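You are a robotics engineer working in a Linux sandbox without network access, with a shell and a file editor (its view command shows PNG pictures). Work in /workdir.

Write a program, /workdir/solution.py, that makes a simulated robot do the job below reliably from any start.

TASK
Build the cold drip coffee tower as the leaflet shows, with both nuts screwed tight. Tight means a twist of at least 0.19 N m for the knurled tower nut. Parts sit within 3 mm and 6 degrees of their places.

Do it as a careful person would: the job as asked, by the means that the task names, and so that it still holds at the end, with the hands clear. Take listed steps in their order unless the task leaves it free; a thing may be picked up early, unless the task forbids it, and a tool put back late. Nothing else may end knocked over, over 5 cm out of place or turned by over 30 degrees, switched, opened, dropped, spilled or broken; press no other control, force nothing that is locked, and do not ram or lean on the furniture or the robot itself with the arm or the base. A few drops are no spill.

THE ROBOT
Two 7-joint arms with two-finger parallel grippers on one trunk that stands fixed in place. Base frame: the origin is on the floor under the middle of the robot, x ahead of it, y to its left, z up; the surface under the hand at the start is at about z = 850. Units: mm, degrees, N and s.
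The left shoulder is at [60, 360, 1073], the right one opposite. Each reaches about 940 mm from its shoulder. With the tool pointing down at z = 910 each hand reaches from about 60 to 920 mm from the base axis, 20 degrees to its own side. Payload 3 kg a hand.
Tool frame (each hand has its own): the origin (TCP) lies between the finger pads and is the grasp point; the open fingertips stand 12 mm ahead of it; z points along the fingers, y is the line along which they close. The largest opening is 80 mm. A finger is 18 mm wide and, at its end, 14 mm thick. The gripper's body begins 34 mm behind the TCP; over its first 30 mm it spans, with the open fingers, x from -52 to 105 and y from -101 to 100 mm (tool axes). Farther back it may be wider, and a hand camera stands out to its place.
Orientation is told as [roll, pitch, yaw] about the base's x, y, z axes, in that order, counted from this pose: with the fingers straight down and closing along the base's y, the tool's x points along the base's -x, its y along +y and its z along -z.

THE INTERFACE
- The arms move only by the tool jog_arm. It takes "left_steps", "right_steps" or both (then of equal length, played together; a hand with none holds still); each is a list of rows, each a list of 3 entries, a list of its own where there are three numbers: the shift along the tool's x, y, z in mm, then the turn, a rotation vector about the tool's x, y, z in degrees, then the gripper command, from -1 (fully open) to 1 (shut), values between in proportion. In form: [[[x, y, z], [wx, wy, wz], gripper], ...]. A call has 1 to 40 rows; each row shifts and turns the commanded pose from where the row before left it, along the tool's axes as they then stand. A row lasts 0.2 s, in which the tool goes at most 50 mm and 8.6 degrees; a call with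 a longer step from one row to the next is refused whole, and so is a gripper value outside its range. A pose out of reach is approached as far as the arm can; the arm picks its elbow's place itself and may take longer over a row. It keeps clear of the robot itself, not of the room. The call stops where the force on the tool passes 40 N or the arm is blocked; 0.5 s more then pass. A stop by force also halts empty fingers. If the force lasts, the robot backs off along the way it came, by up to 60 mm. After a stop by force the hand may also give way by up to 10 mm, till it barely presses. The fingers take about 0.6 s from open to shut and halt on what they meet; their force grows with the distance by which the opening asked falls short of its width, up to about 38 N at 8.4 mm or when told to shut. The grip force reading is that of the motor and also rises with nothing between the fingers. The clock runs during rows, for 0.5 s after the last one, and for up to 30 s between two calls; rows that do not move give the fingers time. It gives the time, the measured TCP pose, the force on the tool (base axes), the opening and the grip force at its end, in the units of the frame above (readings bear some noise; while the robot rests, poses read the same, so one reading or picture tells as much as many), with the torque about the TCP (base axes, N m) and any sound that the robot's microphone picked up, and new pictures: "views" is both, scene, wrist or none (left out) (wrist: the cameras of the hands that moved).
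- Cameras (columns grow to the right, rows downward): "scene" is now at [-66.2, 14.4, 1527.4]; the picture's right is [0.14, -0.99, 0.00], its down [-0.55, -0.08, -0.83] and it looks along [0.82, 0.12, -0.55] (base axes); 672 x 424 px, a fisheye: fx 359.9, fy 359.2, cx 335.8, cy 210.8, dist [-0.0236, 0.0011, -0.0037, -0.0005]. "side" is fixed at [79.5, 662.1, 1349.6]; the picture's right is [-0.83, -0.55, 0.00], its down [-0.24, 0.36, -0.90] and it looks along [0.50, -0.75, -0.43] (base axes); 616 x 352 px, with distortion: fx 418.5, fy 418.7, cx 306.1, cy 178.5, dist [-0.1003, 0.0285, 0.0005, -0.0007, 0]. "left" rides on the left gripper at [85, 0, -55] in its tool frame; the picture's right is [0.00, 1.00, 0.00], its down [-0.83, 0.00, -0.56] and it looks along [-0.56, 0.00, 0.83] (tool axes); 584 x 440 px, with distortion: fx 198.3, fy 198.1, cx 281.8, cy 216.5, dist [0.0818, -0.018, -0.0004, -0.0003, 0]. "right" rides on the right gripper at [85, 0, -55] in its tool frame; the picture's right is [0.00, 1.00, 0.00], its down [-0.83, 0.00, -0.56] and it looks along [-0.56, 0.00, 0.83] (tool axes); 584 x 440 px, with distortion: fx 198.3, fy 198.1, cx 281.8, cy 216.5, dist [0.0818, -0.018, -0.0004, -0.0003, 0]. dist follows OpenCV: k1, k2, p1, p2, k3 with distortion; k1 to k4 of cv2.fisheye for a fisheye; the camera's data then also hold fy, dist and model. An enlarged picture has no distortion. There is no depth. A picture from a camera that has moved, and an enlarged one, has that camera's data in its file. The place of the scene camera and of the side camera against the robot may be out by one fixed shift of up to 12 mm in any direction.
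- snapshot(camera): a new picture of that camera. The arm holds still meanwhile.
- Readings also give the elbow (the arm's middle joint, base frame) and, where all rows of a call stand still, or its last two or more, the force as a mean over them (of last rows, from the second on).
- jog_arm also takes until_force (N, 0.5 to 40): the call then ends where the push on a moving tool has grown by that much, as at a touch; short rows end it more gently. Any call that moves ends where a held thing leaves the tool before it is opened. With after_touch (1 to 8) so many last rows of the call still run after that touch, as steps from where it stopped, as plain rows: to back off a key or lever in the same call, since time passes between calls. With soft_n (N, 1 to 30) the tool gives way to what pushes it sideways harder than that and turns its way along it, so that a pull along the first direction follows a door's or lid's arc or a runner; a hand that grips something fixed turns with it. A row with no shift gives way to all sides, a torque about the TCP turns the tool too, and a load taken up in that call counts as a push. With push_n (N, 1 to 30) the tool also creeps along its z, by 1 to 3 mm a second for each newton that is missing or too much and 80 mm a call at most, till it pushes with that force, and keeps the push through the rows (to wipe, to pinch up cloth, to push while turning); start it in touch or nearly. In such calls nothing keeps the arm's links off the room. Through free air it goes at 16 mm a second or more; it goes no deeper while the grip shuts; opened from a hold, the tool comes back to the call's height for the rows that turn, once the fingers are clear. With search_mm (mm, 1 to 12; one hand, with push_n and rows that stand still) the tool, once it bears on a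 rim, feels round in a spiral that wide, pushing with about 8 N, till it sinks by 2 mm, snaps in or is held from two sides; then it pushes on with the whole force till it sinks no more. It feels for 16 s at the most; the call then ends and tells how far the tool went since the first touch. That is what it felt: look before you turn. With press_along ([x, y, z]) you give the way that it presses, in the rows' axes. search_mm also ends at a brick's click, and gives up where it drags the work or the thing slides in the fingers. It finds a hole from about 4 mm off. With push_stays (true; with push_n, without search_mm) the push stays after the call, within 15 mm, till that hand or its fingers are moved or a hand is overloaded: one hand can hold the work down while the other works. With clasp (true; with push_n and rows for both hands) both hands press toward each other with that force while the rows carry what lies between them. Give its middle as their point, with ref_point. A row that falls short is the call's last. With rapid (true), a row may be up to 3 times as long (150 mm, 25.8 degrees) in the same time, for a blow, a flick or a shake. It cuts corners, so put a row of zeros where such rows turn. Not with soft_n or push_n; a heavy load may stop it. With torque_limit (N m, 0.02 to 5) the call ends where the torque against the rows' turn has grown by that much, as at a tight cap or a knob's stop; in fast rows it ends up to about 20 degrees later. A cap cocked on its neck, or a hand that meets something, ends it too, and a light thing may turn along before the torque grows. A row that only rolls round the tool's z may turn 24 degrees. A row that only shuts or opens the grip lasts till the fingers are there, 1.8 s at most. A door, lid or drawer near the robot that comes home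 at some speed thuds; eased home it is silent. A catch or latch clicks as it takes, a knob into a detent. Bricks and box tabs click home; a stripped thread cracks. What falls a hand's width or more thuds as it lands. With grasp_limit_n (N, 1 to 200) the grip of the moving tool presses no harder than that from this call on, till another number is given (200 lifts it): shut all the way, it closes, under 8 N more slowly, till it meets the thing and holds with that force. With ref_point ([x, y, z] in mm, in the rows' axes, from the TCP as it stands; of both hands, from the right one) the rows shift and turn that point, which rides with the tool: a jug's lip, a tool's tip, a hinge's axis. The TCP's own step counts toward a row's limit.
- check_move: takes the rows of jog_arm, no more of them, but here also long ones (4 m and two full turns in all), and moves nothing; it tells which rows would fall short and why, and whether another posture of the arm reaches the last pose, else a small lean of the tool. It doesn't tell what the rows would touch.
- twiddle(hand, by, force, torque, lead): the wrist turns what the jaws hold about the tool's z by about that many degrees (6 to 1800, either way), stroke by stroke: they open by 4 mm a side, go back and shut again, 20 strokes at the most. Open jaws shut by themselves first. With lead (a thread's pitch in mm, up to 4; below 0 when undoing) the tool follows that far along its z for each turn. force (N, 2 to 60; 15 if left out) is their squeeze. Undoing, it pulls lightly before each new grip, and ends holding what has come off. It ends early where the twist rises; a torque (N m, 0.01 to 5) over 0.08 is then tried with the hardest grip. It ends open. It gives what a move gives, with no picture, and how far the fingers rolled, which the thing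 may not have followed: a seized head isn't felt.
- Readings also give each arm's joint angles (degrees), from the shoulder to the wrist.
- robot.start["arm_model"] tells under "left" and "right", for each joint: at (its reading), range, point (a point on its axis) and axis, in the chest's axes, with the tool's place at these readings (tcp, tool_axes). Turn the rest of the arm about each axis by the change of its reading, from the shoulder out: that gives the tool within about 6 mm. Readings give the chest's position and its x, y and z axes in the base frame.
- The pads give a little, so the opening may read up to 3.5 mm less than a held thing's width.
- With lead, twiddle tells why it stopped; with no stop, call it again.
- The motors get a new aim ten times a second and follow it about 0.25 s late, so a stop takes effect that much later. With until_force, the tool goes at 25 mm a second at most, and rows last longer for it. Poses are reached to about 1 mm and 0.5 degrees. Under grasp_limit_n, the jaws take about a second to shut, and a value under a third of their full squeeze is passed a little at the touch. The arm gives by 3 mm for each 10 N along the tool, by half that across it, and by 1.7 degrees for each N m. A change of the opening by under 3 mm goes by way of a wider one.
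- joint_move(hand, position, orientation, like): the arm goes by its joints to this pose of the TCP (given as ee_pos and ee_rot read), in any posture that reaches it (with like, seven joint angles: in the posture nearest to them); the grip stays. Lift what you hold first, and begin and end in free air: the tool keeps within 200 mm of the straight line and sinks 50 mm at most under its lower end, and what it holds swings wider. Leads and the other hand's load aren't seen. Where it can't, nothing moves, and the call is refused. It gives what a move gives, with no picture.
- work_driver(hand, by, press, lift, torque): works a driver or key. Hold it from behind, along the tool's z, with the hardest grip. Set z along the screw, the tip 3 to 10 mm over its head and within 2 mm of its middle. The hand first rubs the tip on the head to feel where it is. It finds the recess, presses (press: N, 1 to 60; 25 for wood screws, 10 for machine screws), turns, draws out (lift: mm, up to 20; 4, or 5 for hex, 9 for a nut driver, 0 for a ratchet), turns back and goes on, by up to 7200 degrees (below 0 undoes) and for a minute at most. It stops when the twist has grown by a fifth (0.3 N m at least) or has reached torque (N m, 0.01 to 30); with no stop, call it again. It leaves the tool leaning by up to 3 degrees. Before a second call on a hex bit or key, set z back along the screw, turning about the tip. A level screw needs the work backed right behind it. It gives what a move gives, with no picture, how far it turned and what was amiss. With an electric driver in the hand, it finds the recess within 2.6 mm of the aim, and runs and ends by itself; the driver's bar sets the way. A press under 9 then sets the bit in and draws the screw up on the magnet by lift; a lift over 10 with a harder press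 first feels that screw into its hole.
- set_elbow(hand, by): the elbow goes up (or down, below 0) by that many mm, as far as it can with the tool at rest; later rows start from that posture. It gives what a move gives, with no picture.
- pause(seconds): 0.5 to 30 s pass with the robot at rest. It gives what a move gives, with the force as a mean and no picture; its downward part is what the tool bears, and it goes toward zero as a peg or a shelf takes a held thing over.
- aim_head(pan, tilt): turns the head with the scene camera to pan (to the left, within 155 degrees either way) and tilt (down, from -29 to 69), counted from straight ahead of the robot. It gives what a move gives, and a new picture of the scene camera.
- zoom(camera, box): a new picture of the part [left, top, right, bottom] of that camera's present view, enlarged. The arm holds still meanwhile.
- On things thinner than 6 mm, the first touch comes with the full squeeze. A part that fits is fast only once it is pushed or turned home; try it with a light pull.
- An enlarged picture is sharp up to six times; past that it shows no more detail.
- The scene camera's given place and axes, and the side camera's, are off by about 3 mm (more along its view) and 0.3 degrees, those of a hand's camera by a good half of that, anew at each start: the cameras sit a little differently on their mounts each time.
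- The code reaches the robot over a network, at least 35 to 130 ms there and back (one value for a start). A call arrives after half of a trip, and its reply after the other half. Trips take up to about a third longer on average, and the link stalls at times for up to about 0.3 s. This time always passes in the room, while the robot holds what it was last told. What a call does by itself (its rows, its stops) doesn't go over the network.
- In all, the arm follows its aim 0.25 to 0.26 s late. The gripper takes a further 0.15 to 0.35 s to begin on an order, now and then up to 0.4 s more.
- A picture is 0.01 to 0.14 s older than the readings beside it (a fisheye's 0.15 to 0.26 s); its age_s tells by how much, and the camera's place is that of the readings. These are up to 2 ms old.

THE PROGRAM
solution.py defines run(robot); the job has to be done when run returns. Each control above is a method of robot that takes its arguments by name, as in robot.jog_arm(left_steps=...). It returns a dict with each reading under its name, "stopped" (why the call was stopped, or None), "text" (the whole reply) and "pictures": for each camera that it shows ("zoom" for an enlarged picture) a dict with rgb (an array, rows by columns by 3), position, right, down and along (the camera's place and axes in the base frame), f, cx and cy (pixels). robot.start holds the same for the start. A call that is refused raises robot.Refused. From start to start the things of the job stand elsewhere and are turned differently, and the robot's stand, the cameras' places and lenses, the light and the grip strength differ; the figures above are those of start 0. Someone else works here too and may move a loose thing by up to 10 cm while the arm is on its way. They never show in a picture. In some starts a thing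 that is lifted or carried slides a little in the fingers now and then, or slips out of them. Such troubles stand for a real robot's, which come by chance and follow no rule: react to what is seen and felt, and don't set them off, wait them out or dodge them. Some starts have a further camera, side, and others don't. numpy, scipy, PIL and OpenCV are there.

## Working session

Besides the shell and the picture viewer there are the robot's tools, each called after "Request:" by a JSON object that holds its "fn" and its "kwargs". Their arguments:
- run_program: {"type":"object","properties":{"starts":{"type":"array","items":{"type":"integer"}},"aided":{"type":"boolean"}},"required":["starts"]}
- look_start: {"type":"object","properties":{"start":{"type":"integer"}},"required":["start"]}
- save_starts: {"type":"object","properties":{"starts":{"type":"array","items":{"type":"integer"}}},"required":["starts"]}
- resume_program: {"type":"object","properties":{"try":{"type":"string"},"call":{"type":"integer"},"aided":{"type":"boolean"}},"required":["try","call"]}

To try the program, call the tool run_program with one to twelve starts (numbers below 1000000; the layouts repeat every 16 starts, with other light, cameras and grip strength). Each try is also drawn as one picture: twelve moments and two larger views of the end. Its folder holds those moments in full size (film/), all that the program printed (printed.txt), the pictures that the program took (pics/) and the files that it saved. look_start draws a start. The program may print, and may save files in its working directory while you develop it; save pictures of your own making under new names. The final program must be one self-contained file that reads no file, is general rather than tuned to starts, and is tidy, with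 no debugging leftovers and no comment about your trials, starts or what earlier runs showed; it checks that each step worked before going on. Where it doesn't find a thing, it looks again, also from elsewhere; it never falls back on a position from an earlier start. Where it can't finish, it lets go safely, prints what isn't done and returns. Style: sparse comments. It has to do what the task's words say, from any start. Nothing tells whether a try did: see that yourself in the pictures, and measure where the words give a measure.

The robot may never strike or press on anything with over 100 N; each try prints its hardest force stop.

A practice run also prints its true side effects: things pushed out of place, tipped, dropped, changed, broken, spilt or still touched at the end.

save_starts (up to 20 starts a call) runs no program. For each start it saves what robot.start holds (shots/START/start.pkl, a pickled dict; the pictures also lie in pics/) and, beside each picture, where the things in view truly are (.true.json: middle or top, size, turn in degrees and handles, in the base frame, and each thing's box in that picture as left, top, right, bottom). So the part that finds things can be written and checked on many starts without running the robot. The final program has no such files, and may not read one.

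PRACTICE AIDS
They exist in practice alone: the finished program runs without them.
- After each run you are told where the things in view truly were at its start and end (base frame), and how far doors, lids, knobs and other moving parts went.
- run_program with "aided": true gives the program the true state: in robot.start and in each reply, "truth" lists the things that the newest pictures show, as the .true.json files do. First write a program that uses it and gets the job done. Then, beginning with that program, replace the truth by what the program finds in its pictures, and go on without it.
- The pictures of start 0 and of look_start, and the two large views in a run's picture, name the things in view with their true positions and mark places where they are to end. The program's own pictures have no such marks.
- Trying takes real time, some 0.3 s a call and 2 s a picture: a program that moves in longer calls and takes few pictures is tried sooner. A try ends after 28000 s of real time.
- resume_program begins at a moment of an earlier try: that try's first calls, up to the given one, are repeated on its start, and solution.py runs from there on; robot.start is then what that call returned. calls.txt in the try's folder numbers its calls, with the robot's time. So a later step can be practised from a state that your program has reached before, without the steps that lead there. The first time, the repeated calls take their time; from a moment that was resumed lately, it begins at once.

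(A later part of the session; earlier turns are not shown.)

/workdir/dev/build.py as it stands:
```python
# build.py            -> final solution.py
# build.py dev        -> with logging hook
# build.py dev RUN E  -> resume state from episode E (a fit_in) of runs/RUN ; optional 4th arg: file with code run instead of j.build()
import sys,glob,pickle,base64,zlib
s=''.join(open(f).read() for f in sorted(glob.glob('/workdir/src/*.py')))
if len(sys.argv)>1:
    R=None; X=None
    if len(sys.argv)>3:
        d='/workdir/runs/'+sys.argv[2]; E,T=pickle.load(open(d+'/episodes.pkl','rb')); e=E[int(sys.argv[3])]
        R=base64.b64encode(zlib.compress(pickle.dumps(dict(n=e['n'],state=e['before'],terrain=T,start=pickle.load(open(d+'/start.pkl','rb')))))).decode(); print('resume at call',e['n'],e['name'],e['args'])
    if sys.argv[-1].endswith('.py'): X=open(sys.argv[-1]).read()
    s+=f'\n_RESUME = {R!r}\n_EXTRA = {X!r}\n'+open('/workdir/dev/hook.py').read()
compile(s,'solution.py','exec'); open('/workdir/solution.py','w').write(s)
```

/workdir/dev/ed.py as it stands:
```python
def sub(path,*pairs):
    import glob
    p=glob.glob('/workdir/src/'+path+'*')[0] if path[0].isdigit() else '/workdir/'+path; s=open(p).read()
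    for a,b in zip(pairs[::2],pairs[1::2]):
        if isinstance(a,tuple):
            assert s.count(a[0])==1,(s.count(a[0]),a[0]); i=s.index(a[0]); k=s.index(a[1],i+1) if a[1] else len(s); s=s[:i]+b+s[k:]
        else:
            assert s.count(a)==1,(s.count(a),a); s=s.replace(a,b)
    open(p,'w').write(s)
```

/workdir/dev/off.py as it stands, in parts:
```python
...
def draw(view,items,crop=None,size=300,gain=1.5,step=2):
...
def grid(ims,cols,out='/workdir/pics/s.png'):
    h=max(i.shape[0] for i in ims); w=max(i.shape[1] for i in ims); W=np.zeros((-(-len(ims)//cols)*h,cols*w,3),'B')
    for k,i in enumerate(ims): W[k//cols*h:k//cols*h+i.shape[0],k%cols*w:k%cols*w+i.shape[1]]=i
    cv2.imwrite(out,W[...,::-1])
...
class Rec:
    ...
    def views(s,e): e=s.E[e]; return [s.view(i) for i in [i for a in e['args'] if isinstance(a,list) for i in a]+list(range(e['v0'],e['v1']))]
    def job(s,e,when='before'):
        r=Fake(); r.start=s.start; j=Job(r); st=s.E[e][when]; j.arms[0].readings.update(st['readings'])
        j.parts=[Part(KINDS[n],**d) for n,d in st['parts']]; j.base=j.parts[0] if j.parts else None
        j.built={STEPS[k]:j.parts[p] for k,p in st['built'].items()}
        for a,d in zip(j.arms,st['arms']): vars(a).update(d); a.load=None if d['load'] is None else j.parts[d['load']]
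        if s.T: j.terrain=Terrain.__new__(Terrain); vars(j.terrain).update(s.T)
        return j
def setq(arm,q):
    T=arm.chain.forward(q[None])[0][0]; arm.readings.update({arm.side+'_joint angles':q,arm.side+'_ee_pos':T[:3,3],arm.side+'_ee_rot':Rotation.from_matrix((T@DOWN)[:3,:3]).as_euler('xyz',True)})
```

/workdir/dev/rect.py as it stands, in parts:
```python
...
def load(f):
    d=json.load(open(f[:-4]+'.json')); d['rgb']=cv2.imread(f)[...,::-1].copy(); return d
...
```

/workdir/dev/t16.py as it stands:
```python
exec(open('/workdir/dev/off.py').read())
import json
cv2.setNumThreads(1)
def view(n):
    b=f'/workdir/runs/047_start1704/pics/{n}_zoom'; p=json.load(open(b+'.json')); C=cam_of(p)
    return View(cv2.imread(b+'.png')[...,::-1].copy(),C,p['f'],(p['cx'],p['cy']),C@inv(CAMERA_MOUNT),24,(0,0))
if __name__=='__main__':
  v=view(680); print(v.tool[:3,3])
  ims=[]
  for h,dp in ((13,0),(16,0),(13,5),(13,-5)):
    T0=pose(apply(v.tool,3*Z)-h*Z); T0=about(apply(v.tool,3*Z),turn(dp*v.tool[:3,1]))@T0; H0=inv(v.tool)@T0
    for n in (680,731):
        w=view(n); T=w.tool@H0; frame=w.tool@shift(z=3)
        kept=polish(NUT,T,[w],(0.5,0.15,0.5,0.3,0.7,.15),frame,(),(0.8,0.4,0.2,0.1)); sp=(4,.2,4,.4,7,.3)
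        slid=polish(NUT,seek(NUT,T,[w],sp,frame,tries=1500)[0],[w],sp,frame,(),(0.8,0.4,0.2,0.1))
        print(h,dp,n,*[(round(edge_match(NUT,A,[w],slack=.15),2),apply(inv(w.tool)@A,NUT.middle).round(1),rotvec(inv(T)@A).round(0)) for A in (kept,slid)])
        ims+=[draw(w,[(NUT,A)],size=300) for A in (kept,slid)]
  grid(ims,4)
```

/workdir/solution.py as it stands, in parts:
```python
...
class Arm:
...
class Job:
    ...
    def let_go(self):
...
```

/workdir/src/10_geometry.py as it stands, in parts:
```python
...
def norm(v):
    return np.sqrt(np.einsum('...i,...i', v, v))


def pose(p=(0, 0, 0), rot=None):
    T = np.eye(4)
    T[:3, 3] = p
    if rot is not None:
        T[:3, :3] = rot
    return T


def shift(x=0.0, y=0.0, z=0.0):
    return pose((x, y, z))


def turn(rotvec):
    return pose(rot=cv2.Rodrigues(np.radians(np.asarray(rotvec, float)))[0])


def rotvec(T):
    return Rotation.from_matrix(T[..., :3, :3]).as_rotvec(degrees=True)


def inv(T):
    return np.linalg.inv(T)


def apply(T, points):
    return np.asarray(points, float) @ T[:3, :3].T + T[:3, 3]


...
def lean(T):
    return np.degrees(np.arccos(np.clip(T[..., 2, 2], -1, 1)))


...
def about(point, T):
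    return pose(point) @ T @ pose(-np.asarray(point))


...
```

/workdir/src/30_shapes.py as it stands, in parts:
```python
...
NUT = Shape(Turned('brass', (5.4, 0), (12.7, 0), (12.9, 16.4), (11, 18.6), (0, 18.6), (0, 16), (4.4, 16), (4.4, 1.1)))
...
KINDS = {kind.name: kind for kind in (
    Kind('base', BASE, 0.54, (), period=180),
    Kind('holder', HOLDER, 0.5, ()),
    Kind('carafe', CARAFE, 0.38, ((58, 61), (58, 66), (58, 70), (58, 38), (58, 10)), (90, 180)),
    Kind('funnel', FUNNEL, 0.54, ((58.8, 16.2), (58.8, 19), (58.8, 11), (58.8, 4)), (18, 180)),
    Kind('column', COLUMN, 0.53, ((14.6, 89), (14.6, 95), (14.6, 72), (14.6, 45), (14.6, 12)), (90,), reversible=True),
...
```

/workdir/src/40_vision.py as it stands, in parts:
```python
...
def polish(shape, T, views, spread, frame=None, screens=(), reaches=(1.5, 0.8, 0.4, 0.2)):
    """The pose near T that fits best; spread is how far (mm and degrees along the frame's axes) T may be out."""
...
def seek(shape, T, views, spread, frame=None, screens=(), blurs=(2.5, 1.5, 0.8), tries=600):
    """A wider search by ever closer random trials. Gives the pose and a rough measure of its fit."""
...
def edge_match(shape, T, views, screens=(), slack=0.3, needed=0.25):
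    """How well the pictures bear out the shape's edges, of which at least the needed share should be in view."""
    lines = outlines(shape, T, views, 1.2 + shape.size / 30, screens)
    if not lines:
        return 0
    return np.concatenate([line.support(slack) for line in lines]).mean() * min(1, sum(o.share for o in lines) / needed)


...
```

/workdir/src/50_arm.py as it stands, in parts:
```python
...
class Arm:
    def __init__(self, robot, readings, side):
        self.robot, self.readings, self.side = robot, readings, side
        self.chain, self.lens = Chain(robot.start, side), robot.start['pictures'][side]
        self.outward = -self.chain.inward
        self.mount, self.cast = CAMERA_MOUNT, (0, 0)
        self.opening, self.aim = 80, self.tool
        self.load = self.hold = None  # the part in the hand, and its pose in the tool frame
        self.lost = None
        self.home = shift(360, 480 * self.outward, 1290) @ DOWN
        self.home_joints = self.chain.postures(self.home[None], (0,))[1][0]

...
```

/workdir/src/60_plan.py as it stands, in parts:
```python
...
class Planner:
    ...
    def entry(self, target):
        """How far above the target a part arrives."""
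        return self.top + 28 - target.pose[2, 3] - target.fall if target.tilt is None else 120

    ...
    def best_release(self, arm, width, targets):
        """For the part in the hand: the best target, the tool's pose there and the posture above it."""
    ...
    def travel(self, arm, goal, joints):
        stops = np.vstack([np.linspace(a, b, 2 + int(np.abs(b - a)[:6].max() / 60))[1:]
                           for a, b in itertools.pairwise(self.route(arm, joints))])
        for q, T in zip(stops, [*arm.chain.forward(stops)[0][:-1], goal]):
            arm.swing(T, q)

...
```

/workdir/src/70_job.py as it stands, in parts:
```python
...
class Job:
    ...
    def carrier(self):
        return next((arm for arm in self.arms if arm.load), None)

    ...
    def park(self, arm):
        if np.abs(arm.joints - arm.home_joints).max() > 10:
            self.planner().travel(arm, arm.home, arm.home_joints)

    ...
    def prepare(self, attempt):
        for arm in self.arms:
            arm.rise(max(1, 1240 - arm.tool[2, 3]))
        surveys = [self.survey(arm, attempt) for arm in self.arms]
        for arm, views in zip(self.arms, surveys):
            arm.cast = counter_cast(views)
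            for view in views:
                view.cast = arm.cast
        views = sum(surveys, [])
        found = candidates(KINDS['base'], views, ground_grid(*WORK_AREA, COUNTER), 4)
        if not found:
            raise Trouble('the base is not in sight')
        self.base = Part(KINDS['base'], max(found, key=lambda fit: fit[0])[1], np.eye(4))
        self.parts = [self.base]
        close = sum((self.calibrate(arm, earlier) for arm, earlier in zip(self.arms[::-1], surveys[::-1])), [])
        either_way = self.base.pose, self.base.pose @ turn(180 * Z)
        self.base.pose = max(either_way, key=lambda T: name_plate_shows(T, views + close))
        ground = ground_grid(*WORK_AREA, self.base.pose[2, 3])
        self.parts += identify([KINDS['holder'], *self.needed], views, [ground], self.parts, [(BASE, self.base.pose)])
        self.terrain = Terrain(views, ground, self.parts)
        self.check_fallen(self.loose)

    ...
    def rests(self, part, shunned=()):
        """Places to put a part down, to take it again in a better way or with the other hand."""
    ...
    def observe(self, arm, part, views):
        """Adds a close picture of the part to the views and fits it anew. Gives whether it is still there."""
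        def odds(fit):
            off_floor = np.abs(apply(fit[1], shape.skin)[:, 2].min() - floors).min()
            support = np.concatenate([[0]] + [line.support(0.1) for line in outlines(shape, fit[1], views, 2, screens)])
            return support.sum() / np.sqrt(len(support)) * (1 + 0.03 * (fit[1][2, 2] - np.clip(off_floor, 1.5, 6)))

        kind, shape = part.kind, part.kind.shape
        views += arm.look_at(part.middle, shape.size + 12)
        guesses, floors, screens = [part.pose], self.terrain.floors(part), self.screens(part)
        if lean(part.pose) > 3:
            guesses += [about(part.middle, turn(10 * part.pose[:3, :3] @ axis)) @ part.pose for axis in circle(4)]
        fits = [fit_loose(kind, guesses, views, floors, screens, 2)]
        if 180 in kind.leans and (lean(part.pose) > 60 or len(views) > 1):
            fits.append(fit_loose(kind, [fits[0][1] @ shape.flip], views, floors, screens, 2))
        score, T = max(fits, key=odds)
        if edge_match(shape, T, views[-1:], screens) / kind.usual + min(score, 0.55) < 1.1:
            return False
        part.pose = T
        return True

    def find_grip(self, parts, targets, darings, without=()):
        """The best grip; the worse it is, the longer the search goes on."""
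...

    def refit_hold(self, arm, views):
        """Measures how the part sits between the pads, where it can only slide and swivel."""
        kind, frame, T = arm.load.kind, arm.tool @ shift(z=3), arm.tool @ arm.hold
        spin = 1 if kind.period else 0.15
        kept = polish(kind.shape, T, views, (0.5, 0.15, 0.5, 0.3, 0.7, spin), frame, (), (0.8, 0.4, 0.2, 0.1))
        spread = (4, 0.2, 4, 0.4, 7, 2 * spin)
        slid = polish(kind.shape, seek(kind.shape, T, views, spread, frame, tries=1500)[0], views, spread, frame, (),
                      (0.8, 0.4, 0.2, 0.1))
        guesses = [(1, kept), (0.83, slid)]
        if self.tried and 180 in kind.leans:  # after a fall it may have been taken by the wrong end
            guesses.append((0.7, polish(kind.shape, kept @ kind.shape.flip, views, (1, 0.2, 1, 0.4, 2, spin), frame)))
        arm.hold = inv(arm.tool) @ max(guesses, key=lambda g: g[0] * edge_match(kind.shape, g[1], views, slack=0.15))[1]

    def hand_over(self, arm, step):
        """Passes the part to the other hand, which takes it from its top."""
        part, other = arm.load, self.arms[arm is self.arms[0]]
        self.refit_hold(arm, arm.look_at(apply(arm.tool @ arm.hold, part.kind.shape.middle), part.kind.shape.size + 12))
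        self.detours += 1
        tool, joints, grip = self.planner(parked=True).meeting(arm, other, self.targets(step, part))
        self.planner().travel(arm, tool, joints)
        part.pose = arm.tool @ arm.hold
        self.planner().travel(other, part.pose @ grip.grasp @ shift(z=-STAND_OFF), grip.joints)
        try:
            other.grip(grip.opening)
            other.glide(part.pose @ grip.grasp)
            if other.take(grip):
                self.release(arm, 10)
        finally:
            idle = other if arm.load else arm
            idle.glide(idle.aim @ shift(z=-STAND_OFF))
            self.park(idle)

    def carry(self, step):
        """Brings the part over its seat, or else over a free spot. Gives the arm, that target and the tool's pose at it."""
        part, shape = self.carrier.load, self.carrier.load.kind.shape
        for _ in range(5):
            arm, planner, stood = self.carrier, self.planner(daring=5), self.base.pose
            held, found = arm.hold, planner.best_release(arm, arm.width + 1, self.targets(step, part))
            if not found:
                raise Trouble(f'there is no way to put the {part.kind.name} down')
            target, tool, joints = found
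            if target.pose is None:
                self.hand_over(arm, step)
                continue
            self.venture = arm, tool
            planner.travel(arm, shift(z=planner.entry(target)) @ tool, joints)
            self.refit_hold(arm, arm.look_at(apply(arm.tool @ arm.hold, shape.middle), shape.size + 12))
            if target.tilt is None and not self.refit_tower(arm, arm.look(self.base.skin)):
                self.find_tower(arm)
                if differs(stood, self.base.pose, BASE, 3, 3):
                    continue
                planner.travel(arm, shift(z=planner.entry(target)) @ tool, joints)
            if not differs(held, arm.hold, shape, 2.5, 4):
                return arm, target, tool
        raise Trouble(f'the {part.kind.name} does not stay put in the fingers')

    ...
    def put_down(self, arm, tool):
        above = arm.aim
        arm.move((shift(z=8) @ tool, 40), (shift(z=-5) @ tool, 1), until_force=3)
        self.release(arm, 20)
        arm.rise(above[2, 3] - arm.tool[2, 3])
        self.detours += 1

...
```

View /workdir/pics/s.png

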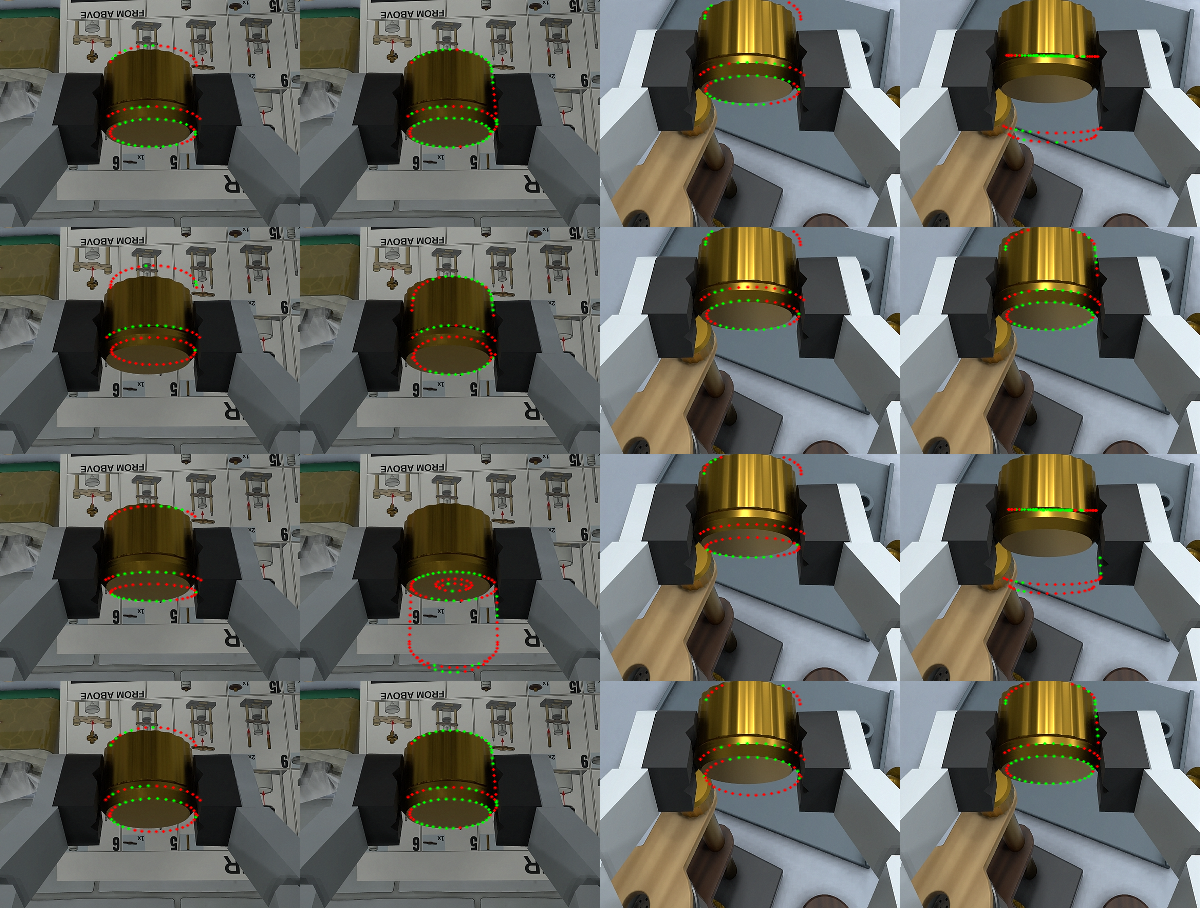

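```bash
cd /workdir && python3 - <<'E'
exec(open('/workdir/dev/ed.py').read())
s=open('/workdir/src/70_job.py').read()
a=s.index('    def refit_hold(self'); b=s.index('    def hand_over(self')
open('/workdir/dev/old_refit.py','w').write('class Old(Job):\n'+s[a:b])
new='''    def refit_hold(self, arm, views):
        """Measures how the part sits between the pads, where it can only slide and swivel."""
        def rated(weight, T):
            drift = apply(T @ inv(taken), pinch) - pinch
            stray = max(0, norm(drift - min(drift[2], 0) * Z) - 4)  # only a slide downward can be long
            return weight * edge_match(shape, T, views, slack=0.15) / (1 + (stray / 8) ** 2), T

        def slid(T):
            spread = (4, 0.2, 4, 0.4, 7, 2 * spin)
            return polish(shape, seek(shape, T, views, spread, frame, tries=1500)[0], views, spread, frame, (), fine)

        kind, frame, held, taken = arm.load.kind, arm.tool @ shift(z=3), arm.tool @ arm.hold, arm.tool @ arm.taken
        shape, pinch, spin, fine = kind.shape, frame[:3, 3], 1 if kind.period else 0.15, (0.8, 0.4, 0.2, 0.1)
        kept = polish(shape, held, views, (0.5, 0.15, 0.5, 0.3, 0.7, spin), frame, (), fine)
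        fits = [rated(1, kept), rated(0.83, slid(held))]
        for swivel in (-5, 5, -10, 10):
            if max(score for score, _ in fits) < 0.58 * kind.usual:
                fits.append(rated(0.75, slid(about(pinch, turn(swivel * frame[:3, 1])) @ taken)))
        score, T = max(fits, key=lambda fit: fit[0])
        if self.tried and 180 in kind.leans:  # after a fall it may have been taken by the wrong end
            flipped = polish(shape, kept @ shape.flip, views, (1, 0.2, 1, 0.4, 2, spin), frame)
            if 0.7 * edge_match(shape, flipped, views, slack=0.15) > score:
                T, arm.taken = flipped, arm.taken @ shape.flip
        arm.hold = inv(arm.tool) @ T

'''
open('/workdir/src/70_job.py','w').write(s[:a]+new+s[b:])
sub('70', '''        self.planner().travel(arm, tool, joints)
        part.pose = arm.tool @ arm.hold
''', '''        self.venture = arm, tool
        self.planner().travel(arm, tool, joints)
        part.pose = arm.tool @ arm.hold
''', '''        for arm in self.arms:
            with suppress(Trouble):
                planner = self.planner()
                if arm.load and (found := planner.best_release(arm, arm.width + 1, self.rests(arm.load))):
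                    target, tool, joints = found
                    planner.travel(arm, shift(z=planner.entry(target)) @ tool, joints)
                    self.put_down(arm, tool)
                self.park(arm)
''', '''        for arm, daring in itertools.product(self.arms, (0, 7, 14)):
            with suppress(Trouble):
                planner = self.planner(daring=daring)
                if arm.load and (found := planner.best_release(arm, arm.width + 1, self.rests(arm.load))):
                    target, tool, joints = found
                    planner.travel(arm, shift(z=planner.entry(target)) @ tool, joints)
                    self.put_down(arm, tool)
            arm.hold = arm.taken
        for arm in self.arms:
            with suppress(Trouble):
                self.park(arm)
''')
sub('50', '''        self.load = self.hold = None  # the part in the hand, and its pose in the tool frame
''', '''        self.load = self.hold = self.taken = None  # the part in the hand, its pose in the tool frame now and at first
''', '''@ hold
        return True
''', '''@ hold
        self.taken = self.hold
        return True
''')
E
cat > dev/t17.py <<'E'
__name__='x'; exec(open('/workdir/dev/t16.py').read()); exec(open('/workdir/dev/old_refit.py').read())
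from types import SimpleNamespace as NS
v=view(680); true=np.array([-4.3,10.5])
for h,dp,dx in eval(sys.argv[1]):
    T0=pose(apply(v.tool,(dx,0,3))-h*Z); T0=about(apply(v.tool,3*Z),turn(dp*v.tool[:3,1]))@T0; H0=inv(v.tool)@T0; o=[]
    for C in (Old,Job):
        a=NS(load=NS(kind=KINDS['nut']),hold=H0,taken=H0); J=NS(tried=[])
        for n in (680,731):
            w=view(n); a.tool=w.tool; C.refit_hold(J,a,[w]); o.append(round(float(norm(apply(a.hold,NUT.middle)[::2]-true)),1))
    bad=shift(-18,0,-6)@about(3*Z,turn(20*Y))@H0
    a=NS(load=NS(kind=KINDS['nut']),hold=bad,taken=H0); J=NS(tried=[1]); r=[]
    for n in (683,696,715):
        w=view(n); a.tool=w.tool; Job.refit_hold(J,a,[w]); r.append(round(float(norm(apply(a.hold,NUT.middle)[::2]-true)),1))
    print(h,dp,dx,'old',o[:2],'new',o[2:],'recover',r,flush=True)
E
export OMP_NUM_THREADS=1 OPENBLAS_NUM_THREADS=1
timeout 25 python3 dev/t17.py "[(13,5,0),(16,5,-4),(16,9,-4),(15,12,-3)]" > /tmp/a 2>&1 & timeout 25 python3 dev/t17.py "[(13,9,0),(16,-9,-4),(14,7,-2),(13,12,-4)]" >/tmp/b 2>&1; wait; cat /tmp/a /tmp/b; sed -n '/def job/,$p' dev/off.py; python3 - <<'E'
import pickle
E,T=pickle.load(open('/workdir/runs/042_start706/episodes.pkl','rb'))
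e=E[40] if isinstance(E,list) else list(E.values())[40]; print(type(E),{k:str(v)[:60] for k,v in e.items()})
E
```

```text
13 5 0 old [7.0, 13.4] new [0.9, 1.4] recover [11.1, 3.1, 3.1]
16 5 -4 old [4.5, 2.4] new [4.5, 2.1] recover [6.3, 7.3, 7.1]
16 9 -4 old [18.0, 19.9] new [3.6, 2.1] recover [6.0, 7.7, 7.6]
15 12 -3 old [20.2, 20.3] new [0.9, 1.5] recover [6.1, 7.8, 7.7]
13 9 0 old [18.0, 19.2] new [0.6, 1.2] recover [11.9, 8.0, 8.0]
16 -9 -4 old [0.8, 1.4] new [0.8, 1.4] recover [14.2, 17.8, 5.8]
14 7 -2 old [18.0, 19.2] new [0.7, 1.3] recover [11.6, 2.9, 2.9]
13 12 -4 old [18.0, 19.2] new [18.0, 11.0] recover [6.2, 7.8, 7.7]
    def job(s,e,when='before'):
        r=Fake(); r.start=s.start; j=Job(r); st=s.E[e][when]; j.arms[0].readings.update(st['readings'])
        j.parts=[Part(KINDS[n],**d) for n,d in st['parts']]; j.base=j.parts[0] if j.parts else None
        j.built={STEPS[k]:j.parts[p] for k,p in st['built'].items()}
        for a,d in zip(j.arms,st['arms']): vars(a).update(d); a.load=None if d['load'] is None else j.parts[d['load']]
        if s.T: j.terrain=Terrain.__new__(Terrain); vars(j.terrain).update(s.T)
        return j
def setq(arm,q):
    T=arm.chain.forward(q[None])[0][0]; arm.readings.update({arm.side+'_joint angles':q,arm.side+'_ee_pos':T[:3,3],arm.side+'_ee_rot':Rotation.from_matrix((T@DOWN)[:3,:3]).as_euler('xyz',True)})
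<class 'list'> {'name': 'refit_hold', 'n': '147', 'args': "['left', [67]]", 'v0': '68', 'before': "{'parts': [('base', {'pose': array([[-9.80917577e-01, -1.944", 'v1': '68', 'after': "{'parts': [('base', {'pose': array([[-9.80917577e-01, -1.944"}
```

```bash
cd /workdir && python3 - <<'E'
s=open('/workdir/src/70_job.py').read()
a=s.index('    def refit_hold(self'); b=s.index('    def hand_over(self')
new='''    def refit_hold(self, arm, views):
        """Measures how the part sits between the pads, where it can only slide and swivel."""
        def odds(T):
            drift = apply(T @ inv(taken), pinch) - pinch
            stray = max(0, norm(drift - min(drift[2], 0) * Z) - 4)  # only a slide downward can be long
            return np.exp(-(stray / 9) ** 2)

        def rated(weight, T):
            return weight * odds(T) * edge_match(shape, T, views, slack=0.15), T

        def slid(T, reach):
            spread = np.array((4, 0.2, 4, 0.4, 7, 2 * spin))
            return polish(shape, seek(shape, T, views, reach * spread, frame, tries=1500)[0], views, spread, frame, (), fine)

        kind, frame, held, taken = arm.load.kind, arm.tool @ shift(z=3), arm.tool @ arm.hold, arm.tool @ arm.taken
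        shape, pinch, spin, fine = kind.shape, frame[:3, 3], 1 if kind.period else 0.15, (0.8, 0.4, 0.2, 0.1)
        kept = polish(shape, held, views, (0.5, 0.15, 0.5, 0.3, 0.7, spin), frame, (), fine)
        fits = [rated(1, kept), rated(0.83, slid(held, 1))]
        for swivel in (0, -6, 6, -12, 12):
            if max(score for score, _ in fits) < 0.58 * kind.usual:
                fits.append(rated(0.75, slid(about(pinch, turn(swivel * frame[:3, 1])) @ taken, 0.5)))
        score, T = max(fits, key=lambda fit: fit[0])
        if self.tried and 180 in kind.leans:  # after a fall it may have been taken by the wrong end
            flipped = polish(shape, kept @ shape.flip, views, (1, 0.2, 1, 0.4, 2, spin), frame)
            if 0.7 * odds(kept) * edge_match(shape, flipped, views, slack=0.15) > score:
                T, arm.taken = flipped, arm.taken @ shape.flip
        arm.hold = inv(arm.tool) @ T

'''
open('/workdir/src/70_job.py','w').write(s[:a]+new+s[b:])
E
cat > dev/t18.py <<'E'
exec(open('/workdir/dev/off.py').read()); exec(open('/workdir/dev/old_refit.py').read())
cv2.setNumThreads(1)
for run in sys.argv[1:]:
    R=Rec(run); last=None; n=0; t0=time.time(); worst=0
    for i,e in enumerate(R.E):
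        if e['name']=='pick': last=None
        if e['name']!='refit_hold': continue
        j=R.job(i); a=j.carrier; V=R.views(i); H=a.hold
        if last is None: last=H
        a.taken=last; k=a.load.kind
        O=R.job(i,'after').carrier.hold
        j.refit_hold(a,V); N=a.hold; n+=1
        d=norm(apply(O-N,k.shape.middle)); p=3*Z; dr=a.tool[:3,:3]@(apply(O@inv(last),p)-p)
        if d>0.5 or norm(dr)>3.5: print(run,i,k.name,'diff %.1f mm %.1f deg'%(d,norm(rotvec(inv(O)@N))),'match old/new %.2f %.2f'%tuple(edge_match(k.shape,a.tool@A,V,slack=.15)/k.usual for A in (O,N)),'drift',dr.round(1),flush=True)
    print(run,n,'fits %.0fs'%(time.time()-t0),flush=True)
E
export OMP_NUM_THREADS=1 OPENBLAS_NUM_THREADS=1
(timeout 15 python3 dev/t17.py "[(13,5,0),(16,5,-4),(16,9,-4),(15,12,-3)]"; timeout 35 python3 dev/t18.py 035_start312 042_start706 035_start314) > /tmp/a 2>&1 & (timeout 15 python3 dev/t17.py "[(13,9,0),(16,-9,-4),(14,7,-2),(13,12,-4)]"; timeout 35 python3 dev/t18.py 035_start315 035_start317 042_start713) >/tmp/b 2>&1; wait; cat /tmp/a /tmp/b
```

```text
13 5 0 old [7.0, 13.4] new [0.4, 1.0] recover [5.9, 5.5, 5.5]
16 5 -4 old [4.5, 2.4] new [0.8, 2.2] recover [5.3, 5.6, 5.6]
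16 9 -4 old [18.0, 19.9] new [0.9, 1.2] recover [5.1, 6.5, 6.4]
15 12 -3 old [20.2, 20.3] new [0.8, 2.3] recover [6.0, 5.9, 6.3]
035_start312 37 fits 4s
042_start706 206 nut diff 4.7 mm 0.9 deg match old/new 0.63 0.72 drift [2.  1.5 0.3]
042_start706 268 nut diff 0.0 mm 0.0 deg match old/new 1.10 1.10 drift [ 0.1 -0.4 -9.3]
042_start706 271 nut diff 0.0 mm 0.0 deg match old/new 1.06 1.06 drift [ 0.2 -0.4 -9.1]
042_start706 52 fits 5s
035_start314 198 nut diff 4.6 mm 5.5 deg match old/new 0.55 0.91 drift [ 2.5 -6.1 -5.9]
035_start314 200 nut diff 4.6 mm 5.5 deg match old/new 0.56 0.86 drift [ 2.2 -5.7 -6.6]
035_start314 203 nut diff 0.0 mm 0.1 deg match old/new 0.90 0.90 drift [ 0.8 -2.3 -4.4]
035_start314 205 nut diff 0.0 mm 0.0 deg match old/new 0.90 0.91 drift [ 0.9 -2.7 -4.1]
035_start314 37 fits 4s
13 9 0 old [18.0, 19.2] new [0.5, 2.2] recover [4.4, 5.7, 5.7]
16 -9 -4 old [0.8, 1.4] new [0.8, 1.4] recover [5.1, 6.4, 6.3]
14 7 -2 old [18.0, 19.2] new [0.5, 1.0] recover [5.2, 2.8, 2.8]
13 12 -4 old [18.0, 19.2] new [0.8, 2.5] recover [5.0, 2.9, 2.8]
035_start315 34 fits 4s
035_start317 35 fits 4s
042_start713 70 dark shelf diff 0.1 mm 0.1 deg match old/new 1.16 1.16 drift [-0.1  0.  -5.4]
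042_start713 72 dark shelf diff 0.0 mm 0.0 deg match old/new 1.16 1.16 drift [-0.1  0.  -5.3]
042_start713 75 dark shelf diff 0.0 mm 0.0 deg match old/new 1.18 1.18 drift [-0.1  0.  -5.3]
042_start713 86 grounds glass diff 0.0 mm 0.0 deg match old/new 1.15 1.15 drift [-0.  -0.3  6.1]
042_start713 88 grounds glass diff 0.0 mm 0.0 deg match old/new 0.92 0.92 drift [ 1.7 -5.8  0.3]
042_start713 40 fits 4s
```

```bash
cd /workdir && cat > dev/t18.py <<'E'
exec(open('/workdir/dev/off.py').read())
cv2.setNumThreads(1)
for run in sys.argv[1:]:
    R=Rec(run); last=None; n=0; t0=time.time(); chain=[]
    def flush():
        if chain and max(c[1] for c in chain)>0.6: print(run,name,' '.join('%d:%.1fmm(%.2f/%.2f)'%c for c in chain),flush=True)
        chain.clear()
    for i,e in enumerate(R.E):
        if e['name']=='pick': flush(); last=None
        if e['name']!='refit_hold': continue
        j=R.job(i); a=j.carrier; V=R.views(i)
        if last is None: last=mine=a.hold
        a.taken,a.hold=last,mine; k=a.load.kind; name=k.name
        O=R.job(i,'after').carrier.hold
        j.refit_hold(a,V); mine=N=a.hold; n+=1
        chain.append((i,norm(apply(O-N,k.shape.middle)),*(edge_match(k.shape,a.tool@A,V,slack=.15)/k.usual for A in (O,N))))
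    flush(); print(run[-3:],n,end='; ',flush=True)
E
export OMP_NUM_THREADS=1 OPENBLAS_NUM_THREADS=1; cd runs; A=$(ls -d 042_*); B=$(ls -d 041_*); cd ..
timeout 50 python3 dev/t18.py $A > /tmp/a 2>&1 & timeout 50 python3 dev/t18.py 035_start314 $B >/tmp/b 2>&1; wait; cat /tmp/a; echo; cat /tmp/b
```

```text
464 39; 557 34; 042_start706 nut 206:4.7mm(0.63/0.72) 209:4.9mm(0.61/0.71) 211:5.1mm(0.65/0.75) 213:5.2mm(0.63/0.73) 215:5.4mm(0.64/0.77) 220:5.8mm(0.73/0.80) 223:6.2mm(0.68/0.78) 225:6.6mm(0.72/0.79) 227:7.0mm(0.75/0.82) 229:7.2mm(0.74/0.79) 234:7.3mm(0.78/0.81) 237:7.2mm(0.78/0.82) 239:7.2mm(0.76/0.79) 241:7.1mm(0.77/0.79) 243:7.1mm(0.79/0.79) 248:7.0mm(0.91/0.80)
042_start706 nut 267:0.0mm(0.93/0.93) 268:6.0mm(1.10/0.57) 271:6.3mm(1.06/0.53)
706 52; 710 34; 711 35; 713 40; 714 36; 717 34; 792 34; 004 34; 
035_start314 nut 198:4.6mm(0.55/0.91) 200:4.6mm(0.56/0.86) 203:0.0mm(0.90/0.89) 205:0.0mm(0.90/0.90)
314 37; 608 34; 609 35; 611 35; 612 39; 613 34; 616 36; 619 34; 620 34; 622 35; 623 34; 
```

```bash
cd /workdir && cat runs/042_start706/printed.txt; cat > dev/t19.py <<'E'
exec(open('/workdir/dev/off.py').read())
R=Rec('042_start706'); last=None; ims=[]
for i,e in enumerate(R.E):
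    if e['name']=='pick': last=None
    if e['name']!='refit_hold' or not 204<i<272: continue
    j=R.job(i); a=j.carrier; V=R.views(i)
    if last is None: last=mine=a.hold
    a.taken,a.hold=last,mine; O=R.job(i,'after').carrier.hold
    j.refit_hold(a,V); mine=N=a.hold
    if i in (206,248,267,268):
        ims+=[draw(V[-1],[(NUT,a.tool@A)],crop=(apply(a.tool@O,NUT.middle),26),size=280,step=3) for A in (last,O,N)]
        print(i,len(j.tried),[(apply(A,NUT.middle).round(1),round(float(lean(a.tool@A)))) for A in (last,O,N)])
grid(ims,6)
E
OMP_NUM_THREADS=1 timeout 30 python3 dev/t19.py
```

```text
the nut slipped out of the fingers; trying again
the nut does not go onto its seat; trying again
the nut does not go onto its seat; trying again
the nut does not go onto its seat; trying again
built 17 calls 1392 t 1964 pics 346 cpu 263 real 2599 mem ['525', '292']
206 0 [(array([ 1.3, -0. ,  9.7]), 0), (array([-0.9,  0.2,  9.9]), 4), (array([-4.9,  0.6, 12.4]), 3)]
248 0 [(array([ 1.3, -0. ,  9.7]), 4), (array([1.1, 1.1, 8.6]), 0), (array([-4.7,  0.7, 12.4]), 2)]
267 0 [(array([-0.1, -0. ,  7.9]), 180), (array([-0.8,  0.5,  8. ]), 180), (array([-0.8,  0.5,  8. ]), 180)]
268 0 [(array([-0.1, -0. ,  7.9]), 150), (array([-1.8,  0.9,  7. ]), 0), (array([-6.1,  0.2, 11. ]), 173)]
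```

View /workdir/pics/s.png

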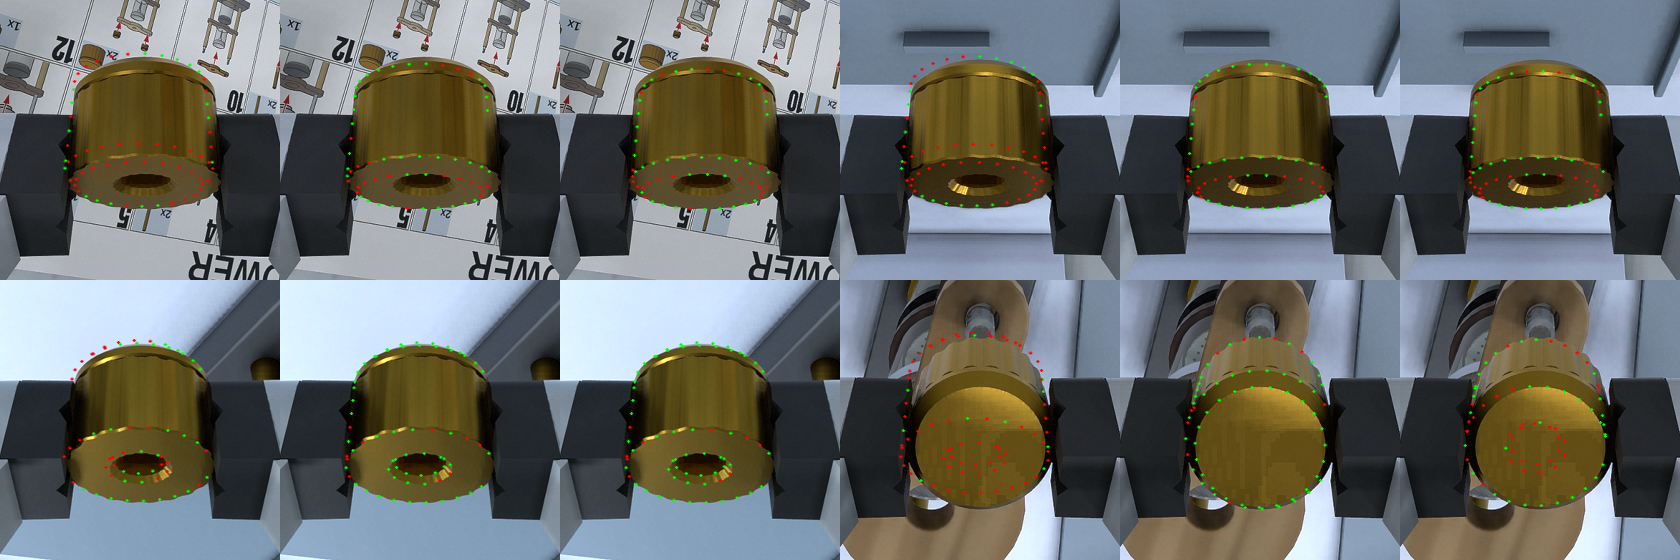

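```bash
cd /workdir && python3 - <<'E'
exec(open('/workdir/dev/ed.py').read())
sub('70', '''            flipped = polish(shape, kept @ shape.flip, views, (1, 0.2, 1, 0.4, 2, spin), frame)
            if 0.7 * odds(kept) * edge_match(shape, flipped, views, slack=0.15) > score:
                T, arm.taken = flipped, arm.taken @ shape.flip
''', '''            for start in (kept, taken):
                flipped = polish(shape, start @ shape.flip, views, (1, 0.2, 1, 0.4, 2, spin), frame)
                if (rival := 0.7 * odds(start) * edge_match(shape, flipped, views, slack=0.15)) > score:
                    score, T, arm.taken = rival, flipped, inv(arm.tool) @ taken @ shape.flip
''')
s=open('/workdir/dev/t18.py').read()
s=s.replace("if last is None: last=mine=a.hold","if last is None or a.side!=side: last=mine=a.hold\n        side=a.side; j.tried=[1]").replace("mine=N=a.hold;","mine=N=a.hold; last=a.taken;")
s=s.replace("norm(apply(O-N,k.shape.middle)),","norm(apply(O-N,k.shape.middle))+100*(O[:3,2]@N[:3,2]<0),")
open('/workdir/dev/t18.py','w').write(s)
E
cat > dev/t20.py <<'E'
exec(open('/workdir/dev/off.py').read())
R=Rec('042_start706'); j=R.job(206); a=j.carrier; a.taken=a.hold; a.hold=shift(-18,0,-14)@a.hold
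Arm.swing=lambda a,T,q: (setq(a,q), setattr(a,'aim',a.tool))
Arm.move=lambda a,*legs,**k: None
j.let_go(); print('let_go: load',a.load,[np.abs(x.joints-x.home_joints).max() for x in j.arms])
E
export OMP_NUM_THREADS=1 OPENBLAS_NUM_THREADS=1
timeout 25 python3 dev/t18.py 042_start706 042_start713 > /tmp/a 2>&1 & (timeout 15 python3 dev/t20.py; timeout 12 python3 dev/t18.py 035_start314) >/tmp/b 2>&1; wait; cat /tmp/a; echo; cat /tmp/b; echo; python3 dev/build.py; python3 -m pyflakes solution.py 2>&1 | head -5; awk 'length>125' solution.py | wc -l
```

```text
042_start706 nut 206:4.7mm(0.63/0.72) 209:4.9mm(0.61/0.71) 211:5.1mm(0.65/0.75) 213:5.2mm(0.63/0.73) 215:5.4mm(0.64/0.77) 220:5.8mm(0.73/0.80) 223:6.2mm(0.68/0.78) 225:6.6mm(0.72/0.79) 227:7.0mm(0.75/0.82) 229:7.2mm(0.74/0.79) 234:7.3mm(0.78/0.81) 237:7.2mm(0.78/0.82) 239:7.2mm(0.76/0.79) 241:7.1mm(0.77/0.79) 243:7.1mm(0.79/0.79) 248:7.0mm(0.91/0.80)
706 52; 713 40; 
let_go: load None [np.float64(0.6008836017501729), np.float64(0.0)]
035_start314 nut 198:4.6mm(0.55/0.91) 200:4.6mm(0.56/0.86) 203:0.0mm(0.90/0.89) 205:0.0mm(0.90/0.90)
314 37; 
python3.13: No module named pyflakes
0
```

```bash
cd /workdir && cp solution.py keep/solution_048.py && cp -r src keep/src_048 && python3 -c "import solution; print(solution.run)" && rm -rf __pycache__ && grep -n -E "open\(|pickle|imwrite|truth" solution.py
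```

```text
<function run at 0x7fd6c4488860>
```

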